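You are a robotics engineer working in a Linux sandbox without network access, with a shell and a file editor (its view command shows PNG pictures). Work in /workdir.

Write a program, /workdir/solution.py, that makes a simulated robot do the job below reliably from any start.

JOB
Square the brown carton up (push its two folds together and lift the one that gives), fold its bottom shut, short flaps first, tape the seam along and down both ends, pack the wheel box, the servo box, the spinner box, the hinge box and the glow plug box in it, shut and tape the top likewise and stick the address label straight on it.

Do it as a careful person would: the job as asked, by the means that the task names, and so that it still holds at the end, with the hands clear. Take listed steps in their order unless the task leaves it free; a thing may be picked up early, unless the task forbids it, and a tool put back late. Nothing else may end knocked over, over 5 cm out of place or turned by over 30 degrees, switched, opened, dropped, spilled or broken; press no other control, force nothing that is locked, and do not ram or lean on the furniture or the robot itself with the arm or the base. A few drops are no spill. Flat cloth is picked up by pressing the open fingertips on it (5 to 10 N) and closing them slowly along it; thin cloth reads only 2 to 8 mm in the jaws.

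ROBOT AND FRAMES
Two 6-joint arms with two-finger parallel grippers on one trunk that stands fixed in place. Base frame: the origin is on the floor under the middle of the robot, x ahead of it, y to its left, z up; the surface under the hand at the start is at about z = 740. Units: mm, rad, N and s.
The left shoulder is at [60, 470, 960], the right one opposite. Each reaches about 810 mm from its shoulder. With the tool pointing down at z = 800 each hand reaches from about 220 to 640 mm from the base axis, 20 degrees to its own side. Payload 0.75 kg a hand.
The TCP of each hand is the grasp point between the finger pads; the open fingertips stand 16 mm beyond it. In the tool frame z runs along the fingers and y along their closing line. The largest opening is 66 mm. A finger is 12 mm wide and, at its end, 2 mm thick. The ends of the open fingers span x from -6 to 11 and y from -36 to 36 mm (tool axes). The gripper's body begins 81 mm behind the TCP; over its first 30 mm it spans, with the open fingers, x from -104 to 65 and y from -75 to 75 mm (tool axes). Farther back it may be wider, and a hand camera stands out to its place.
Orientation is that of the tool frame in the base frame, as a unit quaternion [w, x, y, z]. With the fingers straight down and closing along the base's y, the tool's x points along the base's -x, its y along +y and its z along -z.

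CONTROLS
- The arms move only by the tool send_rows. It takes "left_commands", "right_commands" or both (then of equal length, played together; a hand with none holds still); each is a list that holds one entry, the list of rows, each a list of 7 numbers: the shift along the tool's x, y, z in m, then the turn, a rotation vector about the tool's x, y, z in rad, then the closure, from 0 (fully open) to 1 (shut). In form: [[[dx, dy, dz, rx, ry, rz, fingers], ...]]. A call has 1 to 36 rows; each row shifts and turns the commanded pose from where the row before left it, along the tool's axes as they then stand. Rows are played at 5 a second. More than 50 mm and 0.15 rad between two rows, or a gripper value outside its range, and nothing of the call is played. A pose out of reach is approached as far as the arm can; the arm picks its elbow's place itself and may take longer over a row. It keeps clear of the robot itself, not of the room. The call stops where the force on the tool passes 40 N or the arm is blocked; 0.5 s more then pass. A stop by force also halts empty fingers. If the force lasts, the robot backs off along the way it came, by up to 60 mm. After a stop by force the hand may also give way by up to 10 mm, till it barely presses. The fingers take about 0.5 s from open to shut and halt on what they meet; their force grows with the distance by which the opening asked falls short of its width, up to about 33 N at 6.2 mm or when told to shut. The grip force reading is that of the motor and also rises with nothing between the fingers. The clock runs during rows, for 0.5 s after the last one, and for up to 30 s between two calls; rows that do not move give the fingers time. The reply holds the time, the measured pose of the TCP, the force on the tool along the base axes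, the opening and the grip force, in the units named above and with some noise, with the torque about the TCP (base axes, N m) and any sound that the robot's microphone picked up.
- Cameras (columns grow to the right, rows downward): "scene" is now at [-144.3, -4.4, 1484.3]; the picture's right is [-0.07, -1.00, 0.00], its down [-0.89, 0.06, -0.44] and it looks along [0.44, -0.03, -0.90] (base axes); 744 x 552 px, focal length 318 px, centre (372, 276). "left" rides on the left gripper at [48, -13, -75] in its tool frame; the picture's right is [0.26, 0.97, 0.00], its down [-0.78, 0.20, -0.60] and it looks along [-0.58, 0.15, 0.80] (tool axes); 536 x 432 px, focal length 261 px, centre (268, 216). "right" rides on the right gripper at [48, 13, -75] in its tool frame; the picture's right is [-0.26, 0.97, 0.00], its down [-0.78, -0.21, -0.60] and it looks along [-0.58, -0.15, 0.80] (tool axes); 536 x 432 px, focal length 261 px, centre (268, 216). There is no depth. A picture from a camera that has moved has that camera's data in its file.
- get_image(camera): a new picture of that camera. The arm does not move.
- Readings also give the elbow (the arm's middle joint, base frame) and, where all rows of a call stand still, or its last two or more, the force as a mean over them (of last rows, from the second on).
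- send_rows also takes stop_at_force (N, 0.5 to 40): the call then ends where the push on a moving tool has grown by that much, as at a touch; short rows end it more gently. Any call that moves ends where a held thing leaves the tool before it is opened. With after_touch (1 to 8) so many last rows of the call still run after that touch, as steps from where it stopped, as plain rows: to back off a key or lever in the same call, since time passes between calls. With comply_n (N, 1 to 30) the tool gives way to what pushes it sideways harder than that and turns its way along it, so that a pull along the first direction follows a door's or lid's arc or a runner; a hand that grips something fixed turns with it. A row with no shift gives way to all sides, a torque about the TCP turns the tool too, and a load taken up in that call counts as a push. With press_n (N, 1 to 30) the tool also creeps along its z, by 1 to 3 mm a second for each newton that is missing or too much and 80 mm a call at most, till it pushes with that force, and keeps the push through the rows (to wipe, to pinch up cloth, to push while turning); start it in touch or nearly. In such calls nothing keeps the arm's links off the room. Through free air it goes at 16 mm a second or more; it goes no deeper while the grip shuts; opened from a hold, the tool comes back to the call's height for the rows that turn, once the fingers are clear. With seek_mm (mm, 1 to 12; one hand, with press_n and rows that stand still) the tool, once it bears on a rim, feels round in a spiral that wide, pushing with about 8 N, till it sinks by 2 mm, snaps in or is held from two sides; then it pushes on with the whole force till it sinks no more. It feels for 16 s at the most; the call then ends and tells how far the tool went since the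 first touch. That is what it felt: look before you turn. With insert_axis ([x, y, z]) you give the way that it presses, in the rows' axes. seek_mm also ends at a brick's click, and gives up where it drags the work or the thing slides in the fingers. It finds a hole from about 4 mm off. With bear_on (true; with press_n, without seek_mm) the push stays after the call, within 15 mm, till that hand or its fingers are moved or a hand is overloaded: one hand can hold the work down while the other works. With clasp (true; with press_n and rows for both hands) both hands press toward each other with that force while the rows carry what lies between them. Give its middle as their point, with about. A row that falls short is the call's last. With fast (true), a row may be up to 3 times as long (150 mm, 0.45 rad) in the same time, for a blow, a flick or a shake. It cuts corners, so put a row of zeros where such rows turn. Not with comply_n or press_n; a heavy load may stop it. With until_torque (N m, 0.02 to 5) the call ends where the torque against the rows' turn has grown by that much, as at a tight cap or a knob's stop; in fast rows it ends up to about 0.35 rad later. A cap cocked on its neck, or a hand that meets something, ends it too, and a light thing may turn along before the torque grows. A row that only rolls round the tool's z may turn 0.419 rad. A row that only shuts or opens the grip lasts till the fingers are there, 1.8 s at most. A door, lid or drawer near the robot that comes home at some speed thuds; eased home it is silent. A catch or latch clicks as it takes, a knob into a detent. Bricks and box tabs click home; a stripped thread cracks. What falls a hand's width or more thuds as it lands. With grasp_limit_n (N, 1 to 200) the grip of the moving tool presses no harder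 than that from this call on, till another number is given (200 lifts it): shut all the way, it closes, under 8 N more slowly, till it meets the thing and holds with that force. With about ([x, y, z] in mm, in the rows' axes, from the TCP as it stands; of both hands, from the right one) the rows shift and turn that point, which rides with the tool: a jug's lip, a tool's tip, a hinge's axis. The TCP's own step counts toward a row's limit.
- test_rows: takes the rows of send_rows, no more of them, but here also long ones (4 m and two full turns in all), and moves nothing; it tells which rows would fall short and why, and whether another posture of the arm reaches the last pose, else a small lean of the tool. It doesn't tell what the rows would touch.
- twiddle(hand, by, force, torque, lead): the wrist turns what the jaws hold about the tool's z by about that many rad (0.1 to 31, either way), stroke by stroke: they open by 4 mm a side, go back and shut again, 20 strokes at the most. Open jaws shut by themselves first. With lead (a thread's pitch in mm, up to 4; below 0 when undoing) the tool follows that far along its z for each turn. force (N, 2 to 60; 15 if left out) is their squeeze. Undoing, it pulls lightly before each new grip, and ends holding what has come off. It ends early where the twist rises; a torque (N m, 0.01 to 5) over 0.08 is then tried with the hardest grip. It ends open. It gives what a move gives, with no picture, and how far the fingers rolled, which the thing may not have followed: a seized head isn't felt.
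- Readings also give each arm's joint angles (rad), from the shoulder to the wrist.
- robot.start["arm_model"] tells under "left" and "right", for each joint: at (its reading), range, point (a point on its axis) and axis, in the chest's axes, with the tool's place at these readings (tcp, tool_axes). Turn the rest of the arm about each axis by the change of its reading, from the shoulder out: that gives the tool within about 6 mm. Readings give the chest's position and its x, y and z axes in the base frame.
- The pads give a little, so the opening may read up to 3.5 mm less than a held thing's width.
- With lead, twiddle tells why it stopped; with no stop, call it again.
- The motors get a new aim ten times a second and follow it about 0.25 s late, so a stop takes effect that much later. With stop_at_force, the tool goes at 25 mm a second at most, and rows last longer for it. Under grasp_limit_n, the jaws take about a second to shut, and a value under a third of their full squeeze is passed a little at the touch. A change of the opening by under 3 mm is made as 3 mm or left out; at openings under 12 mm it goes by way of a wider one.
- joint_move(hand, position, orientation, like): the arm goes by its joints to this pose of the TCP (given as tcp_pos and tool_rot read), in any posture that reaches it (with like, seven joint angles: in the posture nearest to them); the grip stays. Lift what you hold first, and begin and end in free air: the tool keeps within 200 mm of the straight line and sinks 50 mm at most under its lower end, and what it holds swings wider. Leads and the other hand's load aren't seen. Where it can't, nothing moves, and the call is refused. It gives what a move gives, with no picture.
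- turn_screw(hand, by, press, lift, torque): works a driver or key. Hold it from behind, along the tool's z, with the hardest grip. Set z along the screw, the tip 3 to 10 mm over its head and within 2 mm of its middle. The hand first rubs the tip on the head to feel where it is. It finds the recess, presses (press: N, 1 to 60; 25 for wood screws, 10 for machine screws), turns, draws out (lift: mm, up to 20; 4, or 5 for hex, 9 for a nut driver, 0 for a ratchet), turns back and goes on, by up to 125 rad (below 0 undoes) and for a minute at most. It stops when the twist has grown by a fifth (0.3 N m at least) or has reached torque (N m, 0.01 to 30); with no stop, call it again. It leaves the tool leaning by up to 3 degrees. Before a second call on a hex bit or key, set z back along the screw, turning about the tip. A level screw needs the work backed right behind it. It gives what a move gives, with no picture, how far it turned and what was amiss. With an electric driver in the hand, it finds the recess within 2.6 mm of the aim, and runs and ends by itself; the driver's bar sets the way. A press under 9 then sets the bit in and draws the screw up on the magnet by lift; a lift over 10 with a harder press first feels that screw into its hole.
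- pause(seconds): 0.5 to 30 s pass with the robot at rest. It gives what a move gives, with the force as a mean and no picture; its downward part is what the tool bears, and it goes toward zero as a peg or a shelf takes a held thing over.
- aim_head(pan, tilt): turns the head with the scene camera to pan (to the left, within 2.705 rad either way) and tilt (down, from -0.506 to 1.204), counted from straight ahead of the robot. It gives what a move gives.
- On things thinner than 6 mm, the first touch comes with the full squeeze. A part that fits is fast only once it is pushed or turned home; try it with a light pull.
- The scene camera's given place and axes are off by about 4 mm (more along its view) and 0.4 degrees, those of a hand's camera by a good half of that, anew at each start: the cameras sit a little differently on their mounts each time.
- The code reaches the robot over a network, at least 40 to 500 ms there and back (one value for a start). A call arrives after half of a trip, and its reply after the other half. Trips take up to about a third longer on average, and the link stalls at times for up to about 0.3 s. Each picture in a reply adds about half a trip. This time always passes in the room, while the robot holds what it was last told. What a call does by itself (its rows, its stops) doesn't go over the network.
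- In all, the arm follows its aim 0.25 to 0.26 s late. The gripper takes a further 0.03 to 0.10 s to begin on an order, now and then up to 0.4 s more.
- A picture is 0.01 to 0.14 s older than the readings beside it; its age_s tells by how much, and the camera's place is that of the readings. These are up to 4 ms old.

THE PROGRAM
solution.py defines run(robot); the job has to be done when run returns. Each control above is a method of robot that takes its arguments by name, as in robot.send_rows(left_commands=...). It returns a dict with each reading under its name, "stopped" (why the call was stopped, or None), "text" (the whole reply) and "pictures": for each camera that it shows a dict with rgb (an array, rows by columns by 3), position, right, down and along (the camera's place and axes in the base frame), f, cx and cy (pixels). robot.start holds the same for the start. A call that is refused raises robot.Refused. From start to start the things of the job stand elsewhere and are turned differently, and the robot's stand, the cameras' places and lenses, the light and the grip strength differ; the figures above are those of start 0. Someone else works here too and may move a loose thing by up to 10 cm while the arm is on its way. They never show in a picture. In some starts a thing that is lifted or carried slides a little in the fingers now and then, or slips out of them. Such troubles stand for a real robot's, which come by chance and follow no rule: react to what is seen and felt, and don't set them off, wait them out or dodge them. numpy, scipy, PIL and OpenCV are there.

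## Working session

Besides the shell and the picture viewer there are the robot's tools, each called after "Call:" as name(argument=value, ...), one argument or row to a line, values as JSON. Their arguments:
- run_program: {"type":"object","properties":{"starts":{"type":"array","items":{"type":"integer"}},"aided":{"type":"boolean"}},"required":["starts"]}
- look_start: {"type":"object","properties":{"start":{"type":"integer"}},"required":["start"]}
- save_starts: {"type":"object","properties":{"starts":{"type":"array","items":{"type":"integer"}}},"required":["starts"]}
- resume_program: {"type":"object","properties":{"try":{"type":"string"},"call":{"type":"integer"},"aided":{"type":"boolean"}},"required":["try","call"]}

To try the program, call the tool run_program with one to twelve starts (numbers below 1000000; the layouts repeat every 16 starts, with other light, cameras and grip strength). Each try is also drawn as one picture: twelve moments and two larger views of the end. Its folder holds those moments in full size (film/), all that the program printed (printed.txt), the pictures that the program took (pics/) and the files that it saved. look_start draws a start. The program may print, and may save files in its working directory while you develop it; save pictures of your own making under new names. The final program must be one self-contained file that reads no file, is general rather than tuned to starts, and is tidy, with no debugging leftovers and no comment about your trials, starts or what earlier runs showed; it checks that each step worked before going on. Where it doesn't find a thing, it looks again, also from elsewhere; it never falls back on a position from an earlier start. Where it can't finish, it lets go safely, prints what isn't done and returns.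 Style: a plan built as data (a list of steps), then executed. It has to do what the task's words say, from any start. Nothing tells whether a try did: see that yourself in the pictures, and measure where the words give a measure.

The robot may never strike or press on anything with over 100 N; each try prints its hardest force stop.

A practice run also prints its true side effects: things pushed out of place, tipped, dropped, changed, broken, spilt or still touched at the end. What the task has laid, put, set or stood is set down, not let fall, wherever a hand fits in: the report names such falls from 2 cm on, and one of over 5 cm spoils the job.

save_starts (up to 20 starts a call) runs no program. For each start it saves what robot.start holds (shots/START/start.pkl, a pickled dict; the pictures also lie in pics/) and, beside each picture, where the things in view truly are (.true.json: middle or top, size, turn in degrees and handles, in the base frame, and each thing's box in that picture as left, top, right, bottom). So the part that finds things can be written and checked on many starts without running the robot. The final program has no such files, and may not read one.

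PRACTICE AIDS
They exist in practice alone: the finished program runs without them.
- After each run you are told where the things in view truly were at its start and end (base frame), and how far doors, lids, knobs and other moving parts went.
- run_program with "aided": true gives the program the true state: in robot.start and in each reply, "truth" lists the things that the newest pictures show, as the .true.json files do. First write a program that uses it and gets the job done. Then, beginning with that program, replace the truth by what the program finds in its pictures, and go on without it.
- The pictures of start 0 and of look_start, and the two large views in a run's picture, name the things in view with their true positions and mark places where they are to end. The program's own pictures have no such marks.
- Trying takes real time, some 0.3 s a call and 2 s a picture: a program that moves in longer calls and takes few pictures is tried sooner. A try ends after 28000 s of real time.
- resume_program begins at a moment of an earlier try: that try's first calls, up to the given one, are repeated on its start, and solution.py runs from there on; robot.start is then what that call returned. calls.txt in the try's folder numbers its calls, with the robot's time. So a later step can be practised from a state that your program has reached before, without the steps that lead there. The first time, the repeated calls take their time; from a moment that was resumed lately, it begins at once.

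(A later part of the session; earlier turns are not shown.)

```bash
cd /workdir && cat src/30_finders.py src/50_carton.py
```

```text
# ---------------------------------------------------------------- the boxes, the tape gun and the label

BOXES = {'hinge box': (vec(58, 40, 20), 45), 'glow plug box': (vec(56, 36, 22), 3), 'wheel box': (vec(92, 50, 26), 138),
         'servo box': (vec(62, 45, 30), 223), 'spinner box': (vec(56, 42, 40), 20)}  # size and hue

# The gun's frame lies in its handle: x toward the roller, y toward the roll, z up as it lies on the bench.
ROLL_MIDDLE = vec(131, 27.3, 0)
ROLL = np.array([[ROLL_MIDDLE + 53.3 * heading(a) + z * Z for a in np.arange(32) * PI / 16 for z in (-25, 23)]])
HANDLE = np.array([[(x, s * y, k * z) for x in (-56, 70) for s in (1, -1) for k in (1, -1)
                    for y, z in ((10.5, 11.4), (6.5, 16.4))]])
GUN_HEIGHT = 29.0

# The label's frame lies in its middle, x toward its printed header.
LABEL_HALF, FEEDER_HEIGHT = vec(57, 38, 0), 74.0
LABEL_WHITE = cuboid((-57, -38, 0), (42.5, 38, 0))[None]
FEEDER = cuboid((-24, -58, -FEEDER_HEIGHT), (84, 58, -1.5))[None]


def densest(view, image, region, height, blur):
    """Where in a region (frame, half sizes) an image is fullest at some height over the bench, and how full."""
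    frame, half = region
    xs, ys = (np.arange(-h, h + 1, 3) for h in half)
    points = apply(frame, grid(xs, ys)).reshape(len(xs), len(ys), 3) * (1, 1, 0) + (BENCH + height) * Z
    plan = cv2.GaussianBlur(view.at(points, image) * view.sees(points), (0, 0), blur / 3)
    return points.reshape(-1, 3)[plan.argmax()], plan.max()


def filled(view, image, middle, radius):
    """The convex patch that the image's marks span within some distance of a point, and its middle at that height."""
    patch = np.zeros(image.shape, np.uint8)
    size = view.focal * radius / ((middle - view.eye) @ view.pose[:3, 2])
    cv2.circle(patch, view.project(middle).astype(int).tolist(), int(size), 1, -1)
    _, parts, stats, _ = cv2.connectedComponentsWithStats(patch * (image > 0.5))
    areas = stats[1:, cv2.CC_STAT_AREA]
    patch[:] = 0
    if len(areas):
        large = np.isin(parts, 1 + np.flatnonzero(areas > 0.1 * areas.max()))
        cv2.fillConvexPoly(patch, cv2.convexHull(cv2.findNonZero(np.uint8(large))), 1)
        middle = view.onto(np.argwhere(patch).mean(0)[::-1] + 0.5, middle[2])
    return cv2.GaussianBlur(np.float32(patch), (0, 0), 0.7), middle


def find_box(view, name, region, mat):
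    """A box's frame on the bench and its size as it lies (length, width, height), or None."""
    size, hue = BOXES[name]
    image = view.tint(hue, 8, 0.28, 0.42) if hue < 90 else view.tint(hue, 20, 0.18, 0.3)
    if hue > 200:
        on_mat = (view.covered_by(apply(mat, MAT * 1.04), 4) > 0) & (image > 0.5)
        if on_mat.any():
            image[on_mat & (view.saturation < 1.45 * min(np.median(view.saturation[on_mat]), 0.45))] = 0
    middle, fullness = densest(view, image, region, size[2] * 0.7, 14)
    if fullness < 0.12:
        return None
    middle = filled(view, image, middle, 0.8 * norm(size))[1]
    image, middle = filled(view, image, middle, 0.5 * norm(size) + 18)
    results = []
    for order, handicap in (((0, 1, 2), 0), ((0, 2, 1), 0.15), ((1, 2, 0), 0.15)):
        lie = size[list(order)]
        shape = cuboid(lie * (-0.5, -0.5, 0), lie * (0.5, 0.5, 1))[None]
        rough, _ = search(view, image, shape, on_bench(*middle[:2], 0), 21, rad(np.arange(0, 180, 10)), 3)
        plan, support = fit([(view, image)], lambda p: apply(on_bench(*p), shape), plan_of(rough), (10, 10, 0.2), (6, 3))
        results.append((support - handicap, on_bench(*plan), lie))
        if results[0][0] > 0.75:
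            break
    support, frame, lie = max(results, key=lambda result: result[0])
    return (frame, lie) if support > 0.45 else None


def gun_sights(view):
    return [(view, edges_in(view.tint(31, 9, 0.5, 0.75))), (view, edges_in(view.tint(217, 18, 0.15, 0.4)))]


def find_gun(view, region):
    """The frame of the tape gun as it lies on the bench, or None."""
    hub, fullness = densest(view, view.tint(217, 18, 0.45, 0.65), region, 52, 24)
    if fullness < 0.4:
        return None
    blue, yaws = view.tint(217, 18, 0.2, 0.4), rad(np.arange(-180, 180, 3))
    frames = [tool_at(hub - 23 * Z, rot_z(yaw), ROLL_MIDDLE) for yaw in yaws]
    spine = np.array([apply(frame, grid(range(-40, 61, 5), [0], 14)) for frame in frames])
    rough = plan_of(frames[np.argmax((view.at(spine, blue) * view.sees(spine)).sum(1))])

    def model(plan):
        frame = shifted(on_bench(*plan), GUN_HEIGHT * Z)
        return [(view.pose, apply(frame, ROLL)), (view.pose, apply(frame, HANDLE))]

    plan, counts = adjust(gun_sights(view), model, rough, vec(20, 20, 0.1), (16, 8, 4, 3) if view.arm else (5, 3, 2))
    if (counts[:, 0] < np.maximum(0.35 * counts[:, 1], 12)).any():
        return None
    return shifted(on_bench(*plan), GUN_HEIGHT * Z)


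def whitish(view):
    return np.float32(ramp(view.light, 1.05, 1.55) * ramp(view.saturation, 0.3, 0.2))


def find_label(view, region):
    """The frame of the label as it lies on its feeder, or None."""
    dark, white = np.float32(ramp(view.light, 0.9, 0.6)), whitish(view)
    size = int(view.focal * 16 / norm(region[0][:3, 3] - view.eye)) // 2 * 2 + 1
    white = cv2.morphologyEx(white, cv2.MORPH_CLOSE, np.ones((size, size), np.uint8))
    middle, fullness = densest(view, white, region, FEEDER_HEIGHT, 24)
    if fullness < 0.5:
        return None
    rough, _ = search(view, white, LABEL_WHITE, pose(middle), 36, rad(np.arange(-36, 37, 4)), 3)

    def model(plan):
        frame = shifted(on_bench(*plan), FEEDER_HEIGHT * Z)
        return [(view.pose, apply(frame, LABEL_WHITE)), (view.pose, apply(frame, FEEDER))]

    sights = [(view, edges_in(white)), (view, edges_in(dark))]
    plan, counts = adjust(sights, model, plan_of(rough), vec(10, 10, 0.1), (8, 4, 3) if view.arm else (4, 2))
    return shifted(on_bench(*plan), FEEDER_HEIGHT * Z) if counts[0, 0] > max(0.6 * counts[0, 1], 20) else None
# ---------------------------------------------------------------- squaring the carton up

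TIP = vec(2.5, 0, 17)  # the middle of the shut fingertips in the tool frame
PUSH = 30  # the force reading in N at which the folds are pressed together hard enough

# The angle at the left fold, how far the tips press in (inf: by the whole push), the share of the sideways shift, speed.
OPENING = [(2, -8, 0, 40), (2, -8, 0, 40), (2, np.inf, 0, 25), (2, np.inf, 0, 25), (17, np.inf, 0, 40),
           (17, np.inf, 0, 40), (25, 9, 0, 80), (35, 5, 0.15, 80), (45, 3, 0.35, 80), (60, 2, 0.7, 80), (75, 2, 1, 80), (90, 2, 1, 80)]
# Card springs back, so it is then bent on past square by raising the left fold about the bottom right one.
OVERBENDING = [0, 10, 20, 30, 40, 46]


def opening_keys(carton):
    start = deg(carton.corner)
    return OPENING if start < 8 else [(start, -8, 0, 40), (start, 6, 0, 30)] + [k for k in OPENING if k[0] > start + 5]


@motion(BOTH, 0, shared=choices(offset=(0, -18, 18, -34, 34)), facing=(1, -1), skew=(0, -15, 15))
def push_on_the_folds(cell, arm, offset, skew, facing, level=0, deepest=12):
    """The shut hands feel for the bench beside the folds, push the folds together, raise the right one and bend the
    carton on. The level corrects a hand's height; deepest is how far the tips press in."""
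    carton = cell.carton
    frame = carton.base @ pose((0, (WIDTH * np.cos(carton.corner) - LENGTH) / 2, 0))
    shift = np.clip(apply(frame, LENGTH / 2 * Y)[1] - max(-85, cell.mat[1, 3] - 70), -50, 110)

    def tip(left, right):
        y, z, tilt = left if arm is cell.left else right
        along = rot_z(rad(skew)) @ vec(0, arm.sign * np.sin(rad(tilt)), -np.cos(rad(tilt)))
        return frame @ tool_at(vec(offset, y, z + level), tool_axes(along, x=facing * heading(rad(skew))),
                               TIP + 2 * arm.sign * facing * Y)

    def opened(angle, press, share):
        press = min(press, deepest)
        fold = vec(-share * shift - WIDTH * np.cos(rad(angle)), CARD + WIDTH * np.sin(rad(angle)))
        push = press * unit(vec(LENGTH - share * shift, CARD) - fold) + (0, 2 * (angle < 20))
        return tip((LENGTH - share * shift - press, np.interp(angle, (17, 30, 45), (1.5, 5, 9)),
                    np.interp(angle, (60, 90), (31, 43))), (*(fold + push), np.interp(angle, (45, 90), (40, 55))))

    def bent(angle, out=0, up=0):
        return tip((LENGTH * np.cos(rad(angle)) + 1.5 + out - shift, LENGTH * np.sin(rad(angle)) + 17.5 + up,
                    np.interp(angle, (0, 20), (45, 60))), (-1.5 - out - shift, WIDTH + 4.5 + 0.6 * up, 60))

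    side, rise = -WIDTH * np.cos(carton.corner) - 12, WIDTH * np.sin(carton.corner)
    heights = ((60, 60), (-4, -4), (7, 16)) if carton.corner < rad(8) else [(z, z + rise) for z in (60, 7, 7)]
    run = [tip((LENGTH + 12, left, 31), (side, right, 40)) for left, right in heights]
    run += [opened(*key[:3]) for key in opening_keys(carton)]
    run += [bent(angle) for angle in OVERBENDING + OVERBENDING[-2:0:-1]]
    return run + [bent(2, 3, -4), bent(0, 20, 6), bent(0, 50, 46)]


def square_up(cell):
    def revise(**changes):
        for arm, way in ways.items():
            option = {**way.option, **{name: values[arm] for name, values in changes.items()}}
            ways[arm] = way._replace(option=option, run=push_on_the_folds.make(cell, arm, **option))

    ways, first = cell.approach(push_on_the_folds), 2
    speeds = [0, 60, 60] + [key[3] for key in opening_keys(cell.carton)] + [50, 50, 50, 70, 70, 70]
    cell.move(legs(ways, 1, 2), speed=60, dwell=2)
    if cell.carton.corner < rad(8):
        tips = {arm: apply(arm.at, TIP + 2 * arm.sign * way.option['facing'] * Y) for arm, way in ways.items()}
        revise(level={arm: np.clip(tip[2] - BENCH - 2.2, -6, 8) for arm, tip in tips.items()})
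        deepest, missing = 0, 12
        while missing > 3 and deepest < 20:
            deepest += missing / 3
            revise(deepest=dict.fromkeys(ways, deepest))
            cell.move(legs(ways, first, 6), speed=speeds[first:6], dwell=1)
            first, missing = 5, PUSH + 3 * cell.attempt - max(norm(arm.force) for arm in ways)
    cell.move(legs(ways, first, len(speeds)), speed=speeds[first:])
    middle = np.mean([apply(way.run[-2], TIP) for way in ways.values()], 0)
    middle -= ways[cell.left].option['offset'] * cell.carton.base[:3, 0]
    cell.carton = Carton('lying', (*middle[:2], cell.carton.plan[2]), rad(86))
    cell.wait(16)
    cell.move(legs(ways, len(speeds)), speed=85)


def is_squared(cell):
    return cell.see_carton(*(cell.carton.but(corner=corner) for corner in (1.1, 0.7, 0.35, FLAT))).corner > rad(78)


@motion('right', 0, facing=(1, -1), tilt=(0, -12), turn=(0, 90))
def nudge_of_the_flat_carton(cell, _, offset, travel, facing, tilt, turn):
    axes = tool_axes(np.tan(rad(tilt)) * Y - Z, x=facing * heading(rad(turn)))
    edge = -(LENGTH + WIDTH) / 2 - 2 - 7 * bool(turn)
    return [cell.carton.base @ tool_at(vec(offset, edge + y, z), axes, TIP)
            for y, z in ((-12, 70), (-12, 4), (travel, 4), (travel - 10, 70))]


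def nudged(carton, offset, travel):
    """The flat carton after a push on its right edge, some way from the middle."""
    share = travel / (offset ** 2 + 120 ** 2)
    return carton.but(plan=plan_of(carton.base @ pose(120 ** 2 * share * Y, rot_z(offset * share))))


def needed_nudge(cell):
    """The push that gives both hands room at the flat carton's folds, or None if they have it."""
    def cost(nudge):
        supposed = cell.supposing(boxes={}, carton=nudged(cell.carton, **nudge))
        return supposed.weigh(push_on_the_folds)[0] + nudge['travel'] / 15 + 40 * max(0, -supposed.carton.plan[2] - 0.05)

    if cell.carton.corner > FLAT or cost({'offset': 0, 'travel': 0}) < 22:
        return None
    return min((nudge for _, nudge in choices(offset=(-90, -45, 0), travel=(40, 70, 100))), key=cost)


def nudge_carton(cell, nudge):
    ways = cell.approach(nudge_of_the_flat_carton, **nudge)
    cell.move(legs(ways, 1, 2), speed=80)
    cell.settle(cell.right)
    cell.move(legs(ways, 2), speed=[50, 120])
    cell.carton = nudged(cell.carton, **nudge)
    cell.park()
    cell.see_carton()


# ---------------------------------------------------------------- moving the carton

@motion('right', 44, tilt=(15, 25, 35), lag=(10, 17), swerve=(20, 10, 30), facing=(1, -1))
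def lift_by_the_flap(cell, _, tilt, lag, swerve, facing):
    """The hand pinches the upper flap at the lying carton's mouth and tips it up about its far lower edge."""
    carton, place = cell.carton, cell.taping_place
    side = WIDTH / 2 * heading(carton.corner)
    edge, pinch = side + vec(0, CARD, -126), -side + vec(10, -CARD / 2, 110)
    first, last = apply(carton.frame, edge), apply(carton.but(stance='bottom up', plan=place).frame, edge)
    last -= 24 * heading(place[2] - rad(105))  # the flap bends and slides in the fingers, and lets the carton run ahead
    room = cell.mat[0, 3] + LEAFLET_FOOT - first[0]

    def raised(angle, lift):
        share = ramp(angle, np.interp(room, (20, 70), (8, 28)), 85)
        yaw = rot_z(carton.plan[2] + share * (place[2] - PI / 2 - carton.plan[2]))
        held = tool_at(first + share * (last - first) + lift * Z, yaw @ rot_y(rad(angle)) @ LYING, edge)
        hand = yaw @ rot_y(rad(np.clip(angle, tilt, 90 - lag)))
        return pose(apply(held, pinch), hand @ tool_axes(heading(rad(swerve)), y=facing * Z))

    grasp, end = raised(0, 0), raised(90, 0)
    return ([shifted(grasp, -50 * grasp[:3, 2]), grasp] + [raised(angle, 10) for angle in range(15, 91, 15)]
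            + [end, shifted(end, -45 * end[:3, 2])])


def stand_up(cell):
    if cell.carton.stance != 'lying':
        return shift_carton(cell, cell.taping_place)
    arm, ways = cell.right, cell.approach(lift_by_the_flap)
    cell.move(legs(ways, 1, 2), speed=80)
    cell.pinch('flap', {arm: 6}, 5)
    cell.move(legs(ways, 2, -1), speed=[150] * 6 + [50])
    cell.carton = cell.carton.but(stance='bottom up', plan=cell.taping_place, flaps=(0, 0, 0, 0))
    cell.grip({arm: 36})
    cell.move(legs(ways, -1))


def stands_at(cell, place):
    return norm(cell.carton.plan[:2] - place[:2]) < 22 and abs(wrap(cell.carton.plan[2] - place[2])) < rad(9)


def is_stood_up(cell):
    fallen = cell.carton.but(stance='lying', plan=cell.carton.plan - (0, 0, PI / 2))
    return cell.see_carton(*[fallen] * (cell.carton.stance != 'lying')).stance != 'lying' and stands_at(cell, cell.taping_place)


@motion(BOTH, 40, facing=(1, -1), lean=(0, 15, -15, 30, -30))
def carry_by_the_flaps(cell, arm, place, facing, lean):
    """Both hands pinch the upright short flaps and slide the carton to a place."""
    def pinch(frame, up=0):
        axes = rot_z(cell.carton.corner - PI / 2) @ tool_axes(-Z - np.tan(rad(lean)) * Y, y=facing * X)
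        return frame @ pose((-arm.sign * (LENGTH + CARD) / 2, 0, 108 + up), axes)

    first, last = cell.carton.frame, cell.carton.but(plan=place).frame
    return ([pinch(first, 55), pinch(first)] + [pinch(blend(first, last, k / 4), 4) for k in range(5)]
            + [pinch(last), pinch(last, 55)])


def shift_carton(cell, place):
    ways = cell.approach(carry_by_the_flaps, place=place)
    cell.move(legs(ways, 1, 2), speed=100)
    cell.pinch('flaps', dict.fromkeys(cell.arms, 6), 5)
    cell.move(legs(ways, 2, -1), speed=80)
    cell.carton = cell.carton.but(plan=place)
    cell.grip(dict.fromkeys(cell.arms, 30))
    cell.move(legs(ways, -1))


def bring_to_taping(cell):
    shift_carton(cell, cell.taping_place)


def is_at_taping(cell):
    cell.see_carton()
    return stands_at(cell, cell.taping_place)


# The share of the way, the roll, the height of the grip, the hands' tilt, how far they press, the speed.
TURNING = [(0, 0, 152, 33, -45, 0), (0, 0, 108, 33, -8, 100), (0, 0, 108, 33, 10, 30), (0, 0, 108, 33, 10, 30),
           (0.1, 0, 170, 25, 10, 100), (0.2, 20, 200, 20, 10, 100), (0.3, 50, 205, 12, 10, 120),
           (0.4, 90, 205, 0, 10, 120), (0.5, 130, 205, -12, 10, 120), (0.7, 160, 200, -22, 10, 120),
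           (0.9, 180, 160, -28, 10, 120), (1, 180, 108, -33, 10, 100), (1, 180, 80, -33, 10, 40),
           (1, 180, 80, -33, -12, 30)]
DIAGONAL = np.arctan2(WIDTH / 2 + CARD, LENGTH / 2 + CARD)


@motion(BOTH, FULL_OPENING, shared=choices(direction=(1, -1)), steeper=(0, 6, 12))
def roll_over(cell, arm, direction, steeper):
    """Open fingers take two opposite corners between them, and roll the carton over about that diagonal."""
    first, last = cell.carton.plan - (0, 0, DIAGONAL), cell.packing_place + (0, 0, DIAGONAL)
    out, run = -arm.sign * X, []
    for share, roll, height, tilt, press, _ in TURNING:
        frame = on_bench(*(first + share * (last - first))) @ pose(height * Z, rot_x(direction * rad(roll)))
        axes = tool_axes(-Z * np.tan(rad(tilt + steeper * (share == 0))) - out, x=Z)
        run.append(frame @ tool_at((107.4 - press) * out - arm.sign * 12.4 * Y, axes,
                                   TIP + np.interp(tilt, (-10, 10), (-8.5, 8.5)) * X))
    return run + [shifted(run[-1], -70 * run[-1][:3, 2])]


def turn_over(cell):
    if cell.carton.stance == 'upright':
        return shift_carton(cell, cell.packing_place)
    cell.move(legs(cell.approach(roll_over), 1), speed=[key[5] for key in TURNING[1:]] + [80])
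    cell.carton = Carton('upright', cell.packing_place, PI - cell.carton.corner)


def is_upright(cell):
    unturned = Carton('bottom up', cell.taping_place, flaps=[PI / 2] * 4)
    return cell.see_carton(unturned).stance == 'upright' and stands_at(cell, cell.packing_place)


# ---------------------------------------------------------------- the flaps

SHORT, LONG = [1, 3], [0, 2]

# The flap's angle, the fingertip's distance from its crease and from its middle, the hand's outward tilt and width.
SHORT_FOLD = [(0, 60, 8, 15, 30), (20, 60, 8, 15, 30), (40, 60, 8, 16, 30), (60, 60, 10, 20, 30), (75, 58, 14, 22, 30),
              (90, 56, 18, 22, 22), (110, 55, 25, 17, 14), (130, 55, 25, 13, 14), (145, 55, 25, 8, 14),
              (160, 55, 25, 3, 14), (172, 55, 25, 0, 14)]


def on_flap(out, angle, radius, off=0):
    """A point off a flap's outer face in the carton's frame, given the side it is on and its fold in degrees."""
    hinge = out * (LENGTH / 2, WIDTH / 2, 0) + (SHORT_HINGE if out[0] else LONG_HINGE) * Z
    c, s = np.cos(rad(angle)), np.sin(rad(angle))
    return hinge + radius * (c * Z - s * out) + (CARD + off) * (c * out + s * Z)


def leading_edge(tilt, angle, facing):
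    """The edge of the fingertips that meets a flap which is folded by an angle, with the hand tilted outward."""
    return TIP + 8.5 * facing * np.interp(tilt + angle, (80, 100), (1, -1)) * X


def with_flaps(carton, which, angle):
    flaps = carton.flaps.copy()
    flaps[which] = rad(angle)
    return carton.but(flaps=flaps)


@motion(BOTH, 30, side=(1, -1), lean=(22, 29))
def short_fold(cell, arm, deepest, side, lean):
    """The fingers go astride a short flap and push it with the outer one's pad, for on their slippery ends the open
    carton would shear away. They take it so far down that it springs back no higher than level."""
    out, start = -arm.sign * X, max(0, deg(cell.carton.flaps[SHORT].min()))

    def pad(angle, radius, aside, tilt, width, off=0):
        axes = tool_axes(np.tan(rad(lean)) * side * Y - Z - np.tan(rad(tilt)) * out, x=-side * Y)
        point = on_flap(out, np.clip(angle, start, deepest), radius, off) + aside * side * Y
        return cell.carton.frame @ tool_at(point, axes, TIP + (8.5, width / 2 * np.sign(axes[:, 1] @ out), 0))

    folding = [pad(*key) for key in SHORT_FOLD]
    astride = pad(*SHORT_FOLD[0], off=11)
    return [shifted(astride, 45 * Z), astride] + folding + folding[-2:4:-1] + [shifted(folding[5], 70 * Z)]


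def fold_short_flaps(cell, deepest, hold):
    ways, count = cell.approach(short_fold, deepest=deepest), 2 + len(SHORT_FOLD)
    widths = [short_fold.width] + [key[4] for key in SHORT_FOLD]
    cell.move(legs(ways, 1, count), speed=[90] + [55] * 9 + [40] * 2, widths=dict.fromkeys(ways, widths))
    cell.wait(hold)
    cell.carton = with_flaps(cell.carton, SHORT, 92)
    cell.move(legs(ways, count), speed=90)


def short_flaps_are_in(cell, *_):
    return cell.see_carton(*(with_flaps(cell.carton, SHORT, angle) for angle in (50, 5))).flaps[SHORT].min() > rad(75)


@motion(BOTH, 0, facing=(1, -1), tilt=(3, 10, 18), lean=(0, -10, -20))
def long_fold(cell, arm, facing, tilt, lean):
    out = arm.sign * Y
    start = min(deg(cell.carton.flaps[0 if arm is cell.right else 2]), 30)
    keys = [(start, 100, 30), (start, 62, 20)]
    keys += [(start + share * (60 - start), 60 - 8 * share, 0) for share in (0, 0.25, 0.5, 0.75, 1)]
    keys += [(80, 48, 0), (97, 48, 0), (45, 55, 15), (20, 100, 25)]
    tilt, lean = (40 - tilt, lean) if arm is cell.right else (22 - tilt / 2, 45 + lean)
    axes = tool_axes(-Z - np.tan(rad(tilt)) * out - np.tan(rad(lean)) * X, x=-facing * out)
    return [cell.carton.frame @ tool_at(on_flap(out, *key), axes, leading_edge(tilt, key[0], facing)) for key in keys]


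def fold_long_flaps(cell):
    ways = cell.approach(long_fold)
    cell.move(legs(ways, 1, -2), speed=[100, 60] + [50] * 4 + [40] * 2, dwell=8)
    cell.carton = with_flaps(cell.carton, LONG, 46)
    cell.move(legs(ways, -2), speed=[80, 120])


def long_flaps_are_in(cell):
    return cell.see_carton().flaps[LONG].min() > rad(30)


@motion(BOTH, 0, lean=(28, 22, 34, 40))
def push_outward(cell, arm, lean):
    out = -arm.sign * Y
    keys = [(0, 115, 22), (0, 58, 22), (0, 58, 4), (20, 58, 3), (40, 58, 2), (60, 58, 0), (80, 58, 0), (95, 58, 0),
            (95, 58, 0), (95, 58, 0), (70, 58, 0), (45, 62, 10), (15, 125, 10)]
    return [cell.carton.frame @ tool_at(
        on_flap(out, -angle, radius, -CARD - off),
        tool_axes(arm.sign * np.tan(rad(lean)) * X - Z - np.interp(angle, (60, 120), (0.16, 0)) * out, x=arm.sign * X),
        TIP) for angle, radius, off in keys]


def spread_long_flaps(cell):
    """Bends the long flaps outward, to make room for a hand in the carton."""
    cell.move(legs(cell.approach(push_outward), 1), speed=[80] * 6 + [40] * 3 + [100] * 3)
    cell.carton = with_flaps(cell.carton, LONG, -50)


def long_flaps_are_out(cell):
    return cell.see_carton(with_flaps(cell.carton, LONG, -10)).flaps[LONG].max() < rad(-36)
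```

```bash
cd /workdir && cat src/60_tape.py src/80_label.py; cat dev/x4.py; cat tools/brief; cat tools/build.py
```

```text
# ---------------------------------------------------------------- taping

ROLLER, NOSE, HELD_AT = vec(237, -32, 0), vec(245, -34, -29), vec(50, 0, 0)  # in the gun's frame
GUN_BALLS = np.array([(-45, 0, 0, 20), (-15, 0, 0, 20), (15, 0, 0, 20), (50, 0, 0, 24), (131, 27, 0, 58),
                      (180, 0, 0, 36), (210, -18, 0, 32), (235, -30, 0, 28)], float)

# The roller's way in the carton's frame: along the seam, height, and the gun's forward lean in degrees.
# It lies inside the carton by as much as the soft arm needs to press the tape on.
UP_THE_END = [(-160, 20, 0), (-138, -11, 0), (-122, -11, 0), (-104, -11, 0), (-104, -11, 0), (-104, 20, 0), (-104, 36, 0)]
ONTO_THE_TOP = [(-104, 52, 0), (-104, 52, 0), (-95, 52, 3), (-75, 51, 10), (-50, 51, 15)]
ALONG_THE_SEAM = [(0, 51, 20), (50, 51, 25), (90, 52, 30), (108, 54, 35), (130, 64, 45), (146, 76, 62), (142, 70, 68)]
DOWN_THE_END = [(134, 47, 68), (102, 47, 68), (102, 47, 68), (100, 24, 68), (100, 4, 68), (100, -14, 68)]
CUTTING = [(112, -14, 55), (122, -14, 40), (135, -14, 32), (165, -14, 32), (190, 24, 20), (170, 90, 20)]

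# Where the tape has to show.
SEAM_SPOTS = grid(range(-95, 96, 19), [0], LONG_HINGE + CARD)
END_SPOTS = np.array([(LENGTH / 2 + CARD, 0, LONG_HINGE - depth) for depth in (9, 18, 27)])


def gun_at(frame, along, height, lean):
    return frame @ tool_at(vec(along, 0, height), np.column_stack([-Z, -X, Y]) @ rot_z(rad(lean)), ROLLER)


def gun_ready(carton):
    """Where the gun hangs nose down beside the carton."""
    return gun_at(carton.base, -160, 215, 0)


def strip(carton, keys):
    """The gun's poses along part of a strip. The top's strip ends where the bottom's begins. Low down the gun leans
    less, to keep the hand above the robot's stand."""
    keys = [(along, max(height, 7) if carton.stance == 'upright' else height, lean) for along, height, lean in keys]
    return [gun_at(carton.frame, along, height,
                   min(lean, np.interp(carton.frame[2, 3] + height - BENCH, (38, 95), (57, 68))))
            for along, height, lean in keys]


def raising(cell, roll, swivel):
    """The gun's poses as it is tipped up on its nose, so that it does not twist in the fingers, and then lifted.
    A little roll and swivel at the outset lead the wrist past its limits."""
    end, yaw, nose = gun_ready(cell.carton), yaw_of(cell.gun[:3, 0]), apply(cell.gun, NOSE)
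    poses = [tool_at(nose - 54 * share * heading(yaw),
                     rot_z(yaw + share * rad(swivel)) @ rot_y(share * PI / 4) @ rot_x(rad(roll) * (1 - share ** 2)), NOSE)
             for share in np.linspace(0, 1, 4)]
    yaw += rad(swivel)
    first, last, turn = apply(poses[-1], HELD_AT), apply(end, HELD_AT), (yaw_of(end[:3, 2]) - yaw) % (2 * PI)
    for share, dip, rise in ((0, 53, 0.3), (0.15, 58, 0.6), (0.3, 65, 0.9), (0.45, 70, 1), (0.6, 75, 1), (0.8, 85, 1),
                             (1, 90, 1)):
        place = first + (last - first) * (share ** 1.5, share ** 1.5, rise)
        poses.append(tool_at(place, rot_z(yaw + share * turn) @ rot_y(rad(dip)), HELD_AT))
    return poses


def gun_grasp(tilt):
    return tool_at(HELD_AT - 19 * Z, tool_axes((np.sin(rad(tilt)), 0, -np.cos(rad(tilt))), y=-Y), 17 * Z)


@motion('right', 50, ('gun handle', 'gun head', 'carton'), tilt=(30, 37, 23), roll=(0, 5, 9), swivel=(10, 30))
def work_with_the_gun(cell, _, tilt, roll, swivel):
    """From where the hand looks at the gun, where it grasps it, how it lifts it, and a sketch of the taping."""
    keys = UP_THE_END[1::4] + ONTO_THE_TOP[::4] + ALONG_THE_SEAM[3::3] + DOWN_THE_END[1::4] + CUTTING[2:]
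    run = [gun @ gun_grasp(tilt) for gun in raising(cell, roll, swivel) + strip(cell.carton, keys)]
    return [shifted(run[0], cell.gun[:3, :3] @ by) for by in ((-50, -15, 125), (-5, -roll, 60))] + run


def take_gun(cell):
    arm = cell.right

    def gun_stays():
        before = cell.gun
        cell.gun = find_gun(cell.look(arm), (before @ pose(ROLL_MIDDLE), (120, 120)))
        if cell.gun is None:
            cell.gun = before
            cell.see_gun()
        distance, angle = gap(before, cell.gun)
        return distance < 20 and angle < 0.15

    cell.see_gun()
    way = cell.approach(work_with_the_gun, gun_stays)[arm]
    cell.move({arm: way.run[1]})
    cell.settle(arm)
    cell.move({arm: way.run[2]}, speed=90, dwell=1)
    cell.pinch('handle', {arm: 22}, 5)
    home = cell.supposing(gun=cell.gun_place).weigh(
        work_with_the_gun._replace(options=choices(tilt=[way.option['tilt']], roll=(0, 5, 9), swivel=(10, 30))))[1]
    arm.hold('tape gun', gun_grasp(way.option['tilt']), GUN_BALLS, (home[arm] if home else way).run[12:0:-1])
    cell.move({arm: way.run[3:13]}, speed=[100] * 3 + [150] * 7)
    cell.make_sure_of(arm)


def holds_gun(cell):
    return cell.right.held == 'tape gun'


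@motion('left', FULL_OPENING, tilt=(50, 42, 34), facing=(1, -1))
def hold_on_both_flaps(cell, _, tilt, facing):
    axes = tool_axes(-Z - np.tan(rad(tilt)) * X, y=facing * Y)
    return [cell.carton.frame @ tool_at(vec(55, 0, z), axes, TIP - 8.5 * facing * X) for z in (112, 87, 26)]


@motion('left', 0, lean=(0.6, 0.9, 1.2))
def hold_beside_the_seam(cell, _, lean):
    axes = tool_axes((-lean, 1, -1), x=Y)
    return [cell.carton.frame @ tool_at(vec(30, -56, z), axes, TIP - 8.5 * X) for z in (100, 34)]


def tape_seam(cell):
    """The left hand holds the flaps shut while the gun runs up one end, along the seam and down the other end."""
    left, right = cell.arms

    def roll(keys, speed=35, lift=0):
        cell.move({right: [shifted(gun, lift * Z) @ right.grasp for gun in strip(cell.carton, keys)]}, speed)

    if not right.held:
        take_gun(cell)
    holding = cell.approach(hold_on_both_flaps)
    cell.move(legs(holding, 1), speed=50)
    cell.carton = with_flaps(cell.carton, LONG, 90)
    cell.move({right: gun_ready(cell.carton) @ right.grasp})
    roll(UP_THE_END[:1], 120)
    cell.settle(right)
    roll(UP_THE_END[1:] + ONTO_THE_TOP, [70] + [35] * 10)
    cell.move({left: shifted(left.goal, vec(0, 20, 60))})
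    holding = cell.choose(hold_beside_the_seam)
    cell.swing(holding, {left: 0})
    cell.move(legs(holding, 1), speed=50)
    roll(ALONG_THE_SEAM, 45)
    sag = apply(right.goal @ inverse(right.grasp), ROLLER)[2] - apply(right.at @ inverse(right.grasp), ROLLER)[2]
    roll(DOWN_THE_END + CUTTING[:-1], [35] * 9 + [60] * 2, sag)
    cell.move(legs(holding, 0, 1))
    cell.park(left)
    roll(CUTTING[-1:], 150)
    cell.move({right: gun_ready(cell.carton) @ right.grasp})
    cell.make_sure_of(right)


def shows_tape(view, carton, spots):
    """Whether tape shows, by its stronger colour, at those of some spots on the carton that are in view."""
    on, beside = (np.mean([view.at(apply(carton.frame, spots + y * Y), view.saturation) for y in offsets], 0)
                  for offsets in ((-9, 9), (-48, 48)))
    seen = view.sees(apply(carton.frame, spots))
    log('   tape', (on / beside * 100 * seen).astype(int))
    return seen.any() and (on > 1.2 * beside)[seen].all()


def is_taped(cell):
    """Whether the head sees tape all along the seam and down the end that faces it."""
    return shows_tape(carton=cell.see_carton(), view=cell.look(), spots=np.vstack([SEAM_SPOTS, END_SPOTS]))


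def hidden_end_is_taped(cell):
    arm, frame = cell.right, cell.carton.frame
    spots = END_SPOTS * (-1, 1, 1)
    target, eyes = apply(frame, spots[1]), apply(frame, [(-250, 70, 130), (-230, 100, 160), (-215, 130, 200)])
    if not cell.visit({arm: [cell.camera_at(arm, eye, target, yaw_of(target - eye) + roll)
                             for eye in eyes for roll in (0, 0.6, -0.6)]}, {arm: FULL_OPENING}):
        raise Trouble("no way is found to look at the carton's hidden end")
    return shows_tape(cell.look(arm), cell.carton, spots)


def mend_tape(cell):
    """Tapes once more, if a first look has found the hidden end bare."""
    if cell.attempt:
        tape_seam(cell)
        return_gun(cell)


def return_gun(cell):
    if not cell.right.held and not gun_is_back(cell):
        take_gun(cell)
    if cell.right.held:
        cell.put_back(cell.right)
    cell.park(cell.right)


def gun_is_back(cell):
    if cell.right.held:
        return False
    cell.see_gun()
    distance, angle = gap(cell.gun_place, cell.gun)
    return distance < 35 and angle < rad(20)
# ---------------------------------------------------------------- the label

PINCHED_AT = vec(-40, 0, 0)  # in the label's frame
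# The fingertips' way from there, ahead and up. The label droops, so the hand draws back as it lays it down.
PEELING = [(-42, 12), (0, 3), (-12, 6), (-25, 30), (-25, 110)]
LAYING = [(16, 80), (16, 52), (9, 40), (4, 25), (0, 8)]
LEAVING = [(0, 12), (-32, 13), (-70, 40), (-70, 90)]
DABS = (47, 28, 9, -9, -28, -47)


def label_place(carton, side):
    """Where the label goes: on one long flap, along the seam."""
    return carton.frame @ pose((0, 34 * side, LONG_HINGE + CARD))


def label_route(frame, grasp, keys):
    return [frame @ shifted(grasp, (ahead, 0, up)) for ahead, up in keys]


def label_grasp(facing, tilt, swerve, **_):
    return tool_at(PINCHED_AT, rot_y(rad(tilt)) @ tool_axes(heading(rad(swerve)), y=facing * Z), TIP)


@motion('right', 24, ('label', 'carton'), side=(1, -1), facing=(1, -1), tilt=(20, 28, 36), swerve=(0, -15, 15, 30))
def work_with_the_label(cell, _, **option):
    """The hand pinches the label's free end, peels it off its feeder, lays it on the carton and draws away."""
    peeling = label_route(cell.label, label_grasp(**option), PEELING)
    laying = label_route(label_place(cell.carton, option['side']), label_grasp(**option), LAYING + LEAVING)
    return peeling + [blend(peeling[-1], laying[0], k / 4) for k in (1, 2, 3)] + laying


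def take_label(cell):
    arm = cell.right

    def label_stays():
        before, seen = cell.label, find_label(cell.look(), (cell.label, (110, 110)))
        cell.label = before if seen is None else seen
        return gap(before, cell.label)[0] < 12

    cell.park()
    cell.see_carton()
    cell.see_label()
    way = cell.approach(work_with_the_label, label_stays)[arm]
    cell.settle(arm)
    cell.move({arm: way.run[1]}, speed=60, dwell=1)
    cell.grip({arm: 0})
    cell.move({arm: way.run[2:9]}, speed=[30, 50, 100] + [150] * 4)
    arm.hold('label', label_grasp(**way.option), np.c_[grid((-30, 0, 30), (-20, 20), -20), [20] * 6], way.run[4::-1])


def drooping(x, y, yaw, *bends):
    """The white part of a label that hangs from the fingers as three stiff strips, having slid in them a little."""
    frame, strips = pose(PINCHED_AT, rot_y(bends[0])) @ pose((x, y, 0), rot_z(yaw)) @ pose(-17 * X), []
    for length, bend in zip((38, 38, 23.5), (0, *bends[1:])):
        frame = frame @ pose(axes=rot_y(bend))
        strips.append(apply(frame, cuboid((0, -38, 0), (length, 38, 0))))
        frame = frame @ pose(38 * X)
    return np.array(strips)


def holds_label(cell):
    """Whether the head sees the label in the fingers; notes how it sits there."""
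    arm = cell.right
    if not arm.held:
        return False
    view, frame, tilt = cell.look(), arm.at @ inverse(arm.grasp), np.arccos(abs(arm.grasp[2, 1]))
    (x, y, yaw, *_), support = fit([(view, whitish(view))], lambda values: apply(frame, drooping(*values)),
                                   (0, 0, 0, tilt, 0.25, 0.1), (5, 8, 0.15, 0.02, 0.1, 0.1), (12, 8, 4, 3))
    log('   held', x, y, deg(yaw), support)
    if support < 0.4:
        arm.hold(None)
        return False
    arm.grasp = turned(shifted(arm.grasp, (-x, -y, 0)), -yaw * Z, PINCHED_AT)
    return True


@motion('right', 0, side=(1, -1))
def laying_of_the_label(cell, arm, side):
    return label_route(label_place(cell.carton, side), arm.grasp, LAYING + LEAVING)


@motion('left', 44, ('carton', 'other arm'), tilt=(42, 34, 50), facing=(1, -1))
def pressing_on(cell, _, side, tilt, facing):
    """Dabs all along the label; rubbing would drag the carton."""
    axes = tool_axes(-Z - np.tan(rad(tilt)) * X, y=facing * Y)
    keys = [(95, 80), (60, 35)] + [(x, z) for x in DABS for z in (14, -11, -11, -11, 14)] + [(-40, 70)]
    return [label_place(cell.carton, side) @ tool_at(vec(x, 0, z), axes, TIP - 8.5 * facing * X) for x, z in keys]


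def stick_label(cell):
    """The right hand lays the label down and lets go once the left one presses on it."""
    left, right = cell.arms
    if not right.held:
        raise Trouble('no hand holds the label')
    laying = cell.approach(laying_of_the_label)[right]
    pressing = cell.choose(pressing_on, side=laying.option['side'])
    cell.swing(pressing, {left: pressing_on.width})
    cell.settle(right)
    cell.move({right: laying.run[1:len(LAYING)]}, speed=40)
    cell.move(legs(pressing, 1, 15), speed=70)
    cell.move({right: laying.run[len(LAYING):]}, speed=[20, 30, 100, 100], widths={right: 8})
    right.hold(None)
    cell.label_on_top = label_place(cell.carton, laying.option['side'])
    cell.move(legs(pressing, 15), speed=70)


def label_is_on(cell):
    """Whether the label lies flat, straight and wholly on the carton's top."""
    if cell.label_on_top is None:
        return False
    cell.park()
    top, view = cell.see_carton().frame @ pose((LONG_HINGE + CARD) * Z), cell.look()
    (x, y, yaw), support = fit([(view, whitish(view))], lambda p: apply(top @ pose((*p[:2], 0), rot_z(p[2])), LABEL_WHITE),
                               plan_of(inverse(top) @ cell.label_on_top), (15, 15, 0.1), (12, 8, 4, 3))
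    log('   on', x, y, deg(yaw), support)
    return support > 0.7 and abs(yaw) < rad(6) and abs(x) < LENGTH / 2 - LABEL_HALF[0] and abs(y) < 44
def peek(cell,arm,eye,target):
    eye,target=apply(cell.carton.frame,eye),apply(cell.carton.frame,target); az=yaw_of(target-eye)
    try:
        if cell.visit({arm:[cell.camera_at(arm,eye,target,az+r) for r in(0,PI,.5,-.5,2.5,-2.5,1.5,-1.5)]},{arm:66}): cell.look(arm)
        else: log('no peek',eye)
        cell.park(arm)
    except Trouble: pass
def experiment(cell,number):
    if not steps(cell,number,LAST) or LAST<99: return
    peek(cell,cell.left,(290,-20,110),(110,0,10)); peek(cell,cell.right,(-260,70,130),(-110,0,10))
#!/bin/bash
# brief RUN START [from-step [to-step]] : log without moves (M=1 keeps them, L=1 keeps looks)
f=/workdir/runs/$(printf %03d $((10#$1)))_start$2/out.txt; a=${3:-0}; b=${4:-99}
awk -v a=$a -v b=$b -v M=$M -v L=$L 'BEGIN{s=a} /^== /{s=$2} s>=a&&s<=b{ if(/^    m /&&M=="")next; if(/^    look/&&L=="")next; if(/^   way/&&M=="")next; print}' $f | sed 's/  */ /g; s/\[ /[/g; s/ \]/]/g; s/'"'"'//g; s/\. / /g; s/\.\]/]/g' | cut -c1-${W:-210}
# build.py [last=N] [exp=dev/x.py] [runs/X/state_NN.pkl] -> solution.py = src + harness (+ experiment, + embedded state)
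# build.py final -> solution.py = src/*.py
import os,json,sys,glob,base64,zlib,ast,pickletools
s='\n\n'.join(open(f).read() for f in sorted(glob.glob('/workdir/src/*.py')))
A=sys.argv[1:]; opt=dict(a.split('=') for a in A if '=' in a); st=[a for a in A if a.endswith('.pkl')]
if 'final' not in A:
    s+=open('/workdir/dev/harness.py').read()+(open(opt['exp']).read() if 'exp' in opt else '')+'\nLAST=%s\n'%opt.get('last',99)
    blobs=[]
    for f in st:   # several states: the one whose camera matches robot.start is used
        raw=open(f,'rb').read(); d=os.path.dirname(f); n=next(a for o,a,p in pickletools.genops(raw) if o.name.startswith('BININT'))
        key={c:json.load(open(g[0]))['f'] for c in('scene','left','right') for g in [glob.glob(f'/workdir/runs/*_{d.split("_")[-1]}/pics/000_{c}.json')] if g}
        blobs.append((key,base64.b64encode(zlib.compress(raw)).decode())); print(os.path.basename(d),'call',n)
    s+='STATE=%r\n'%blobs
ast.parse(s); open(opt.get('out','/workdir/solution.py'),'w').write(s)
```

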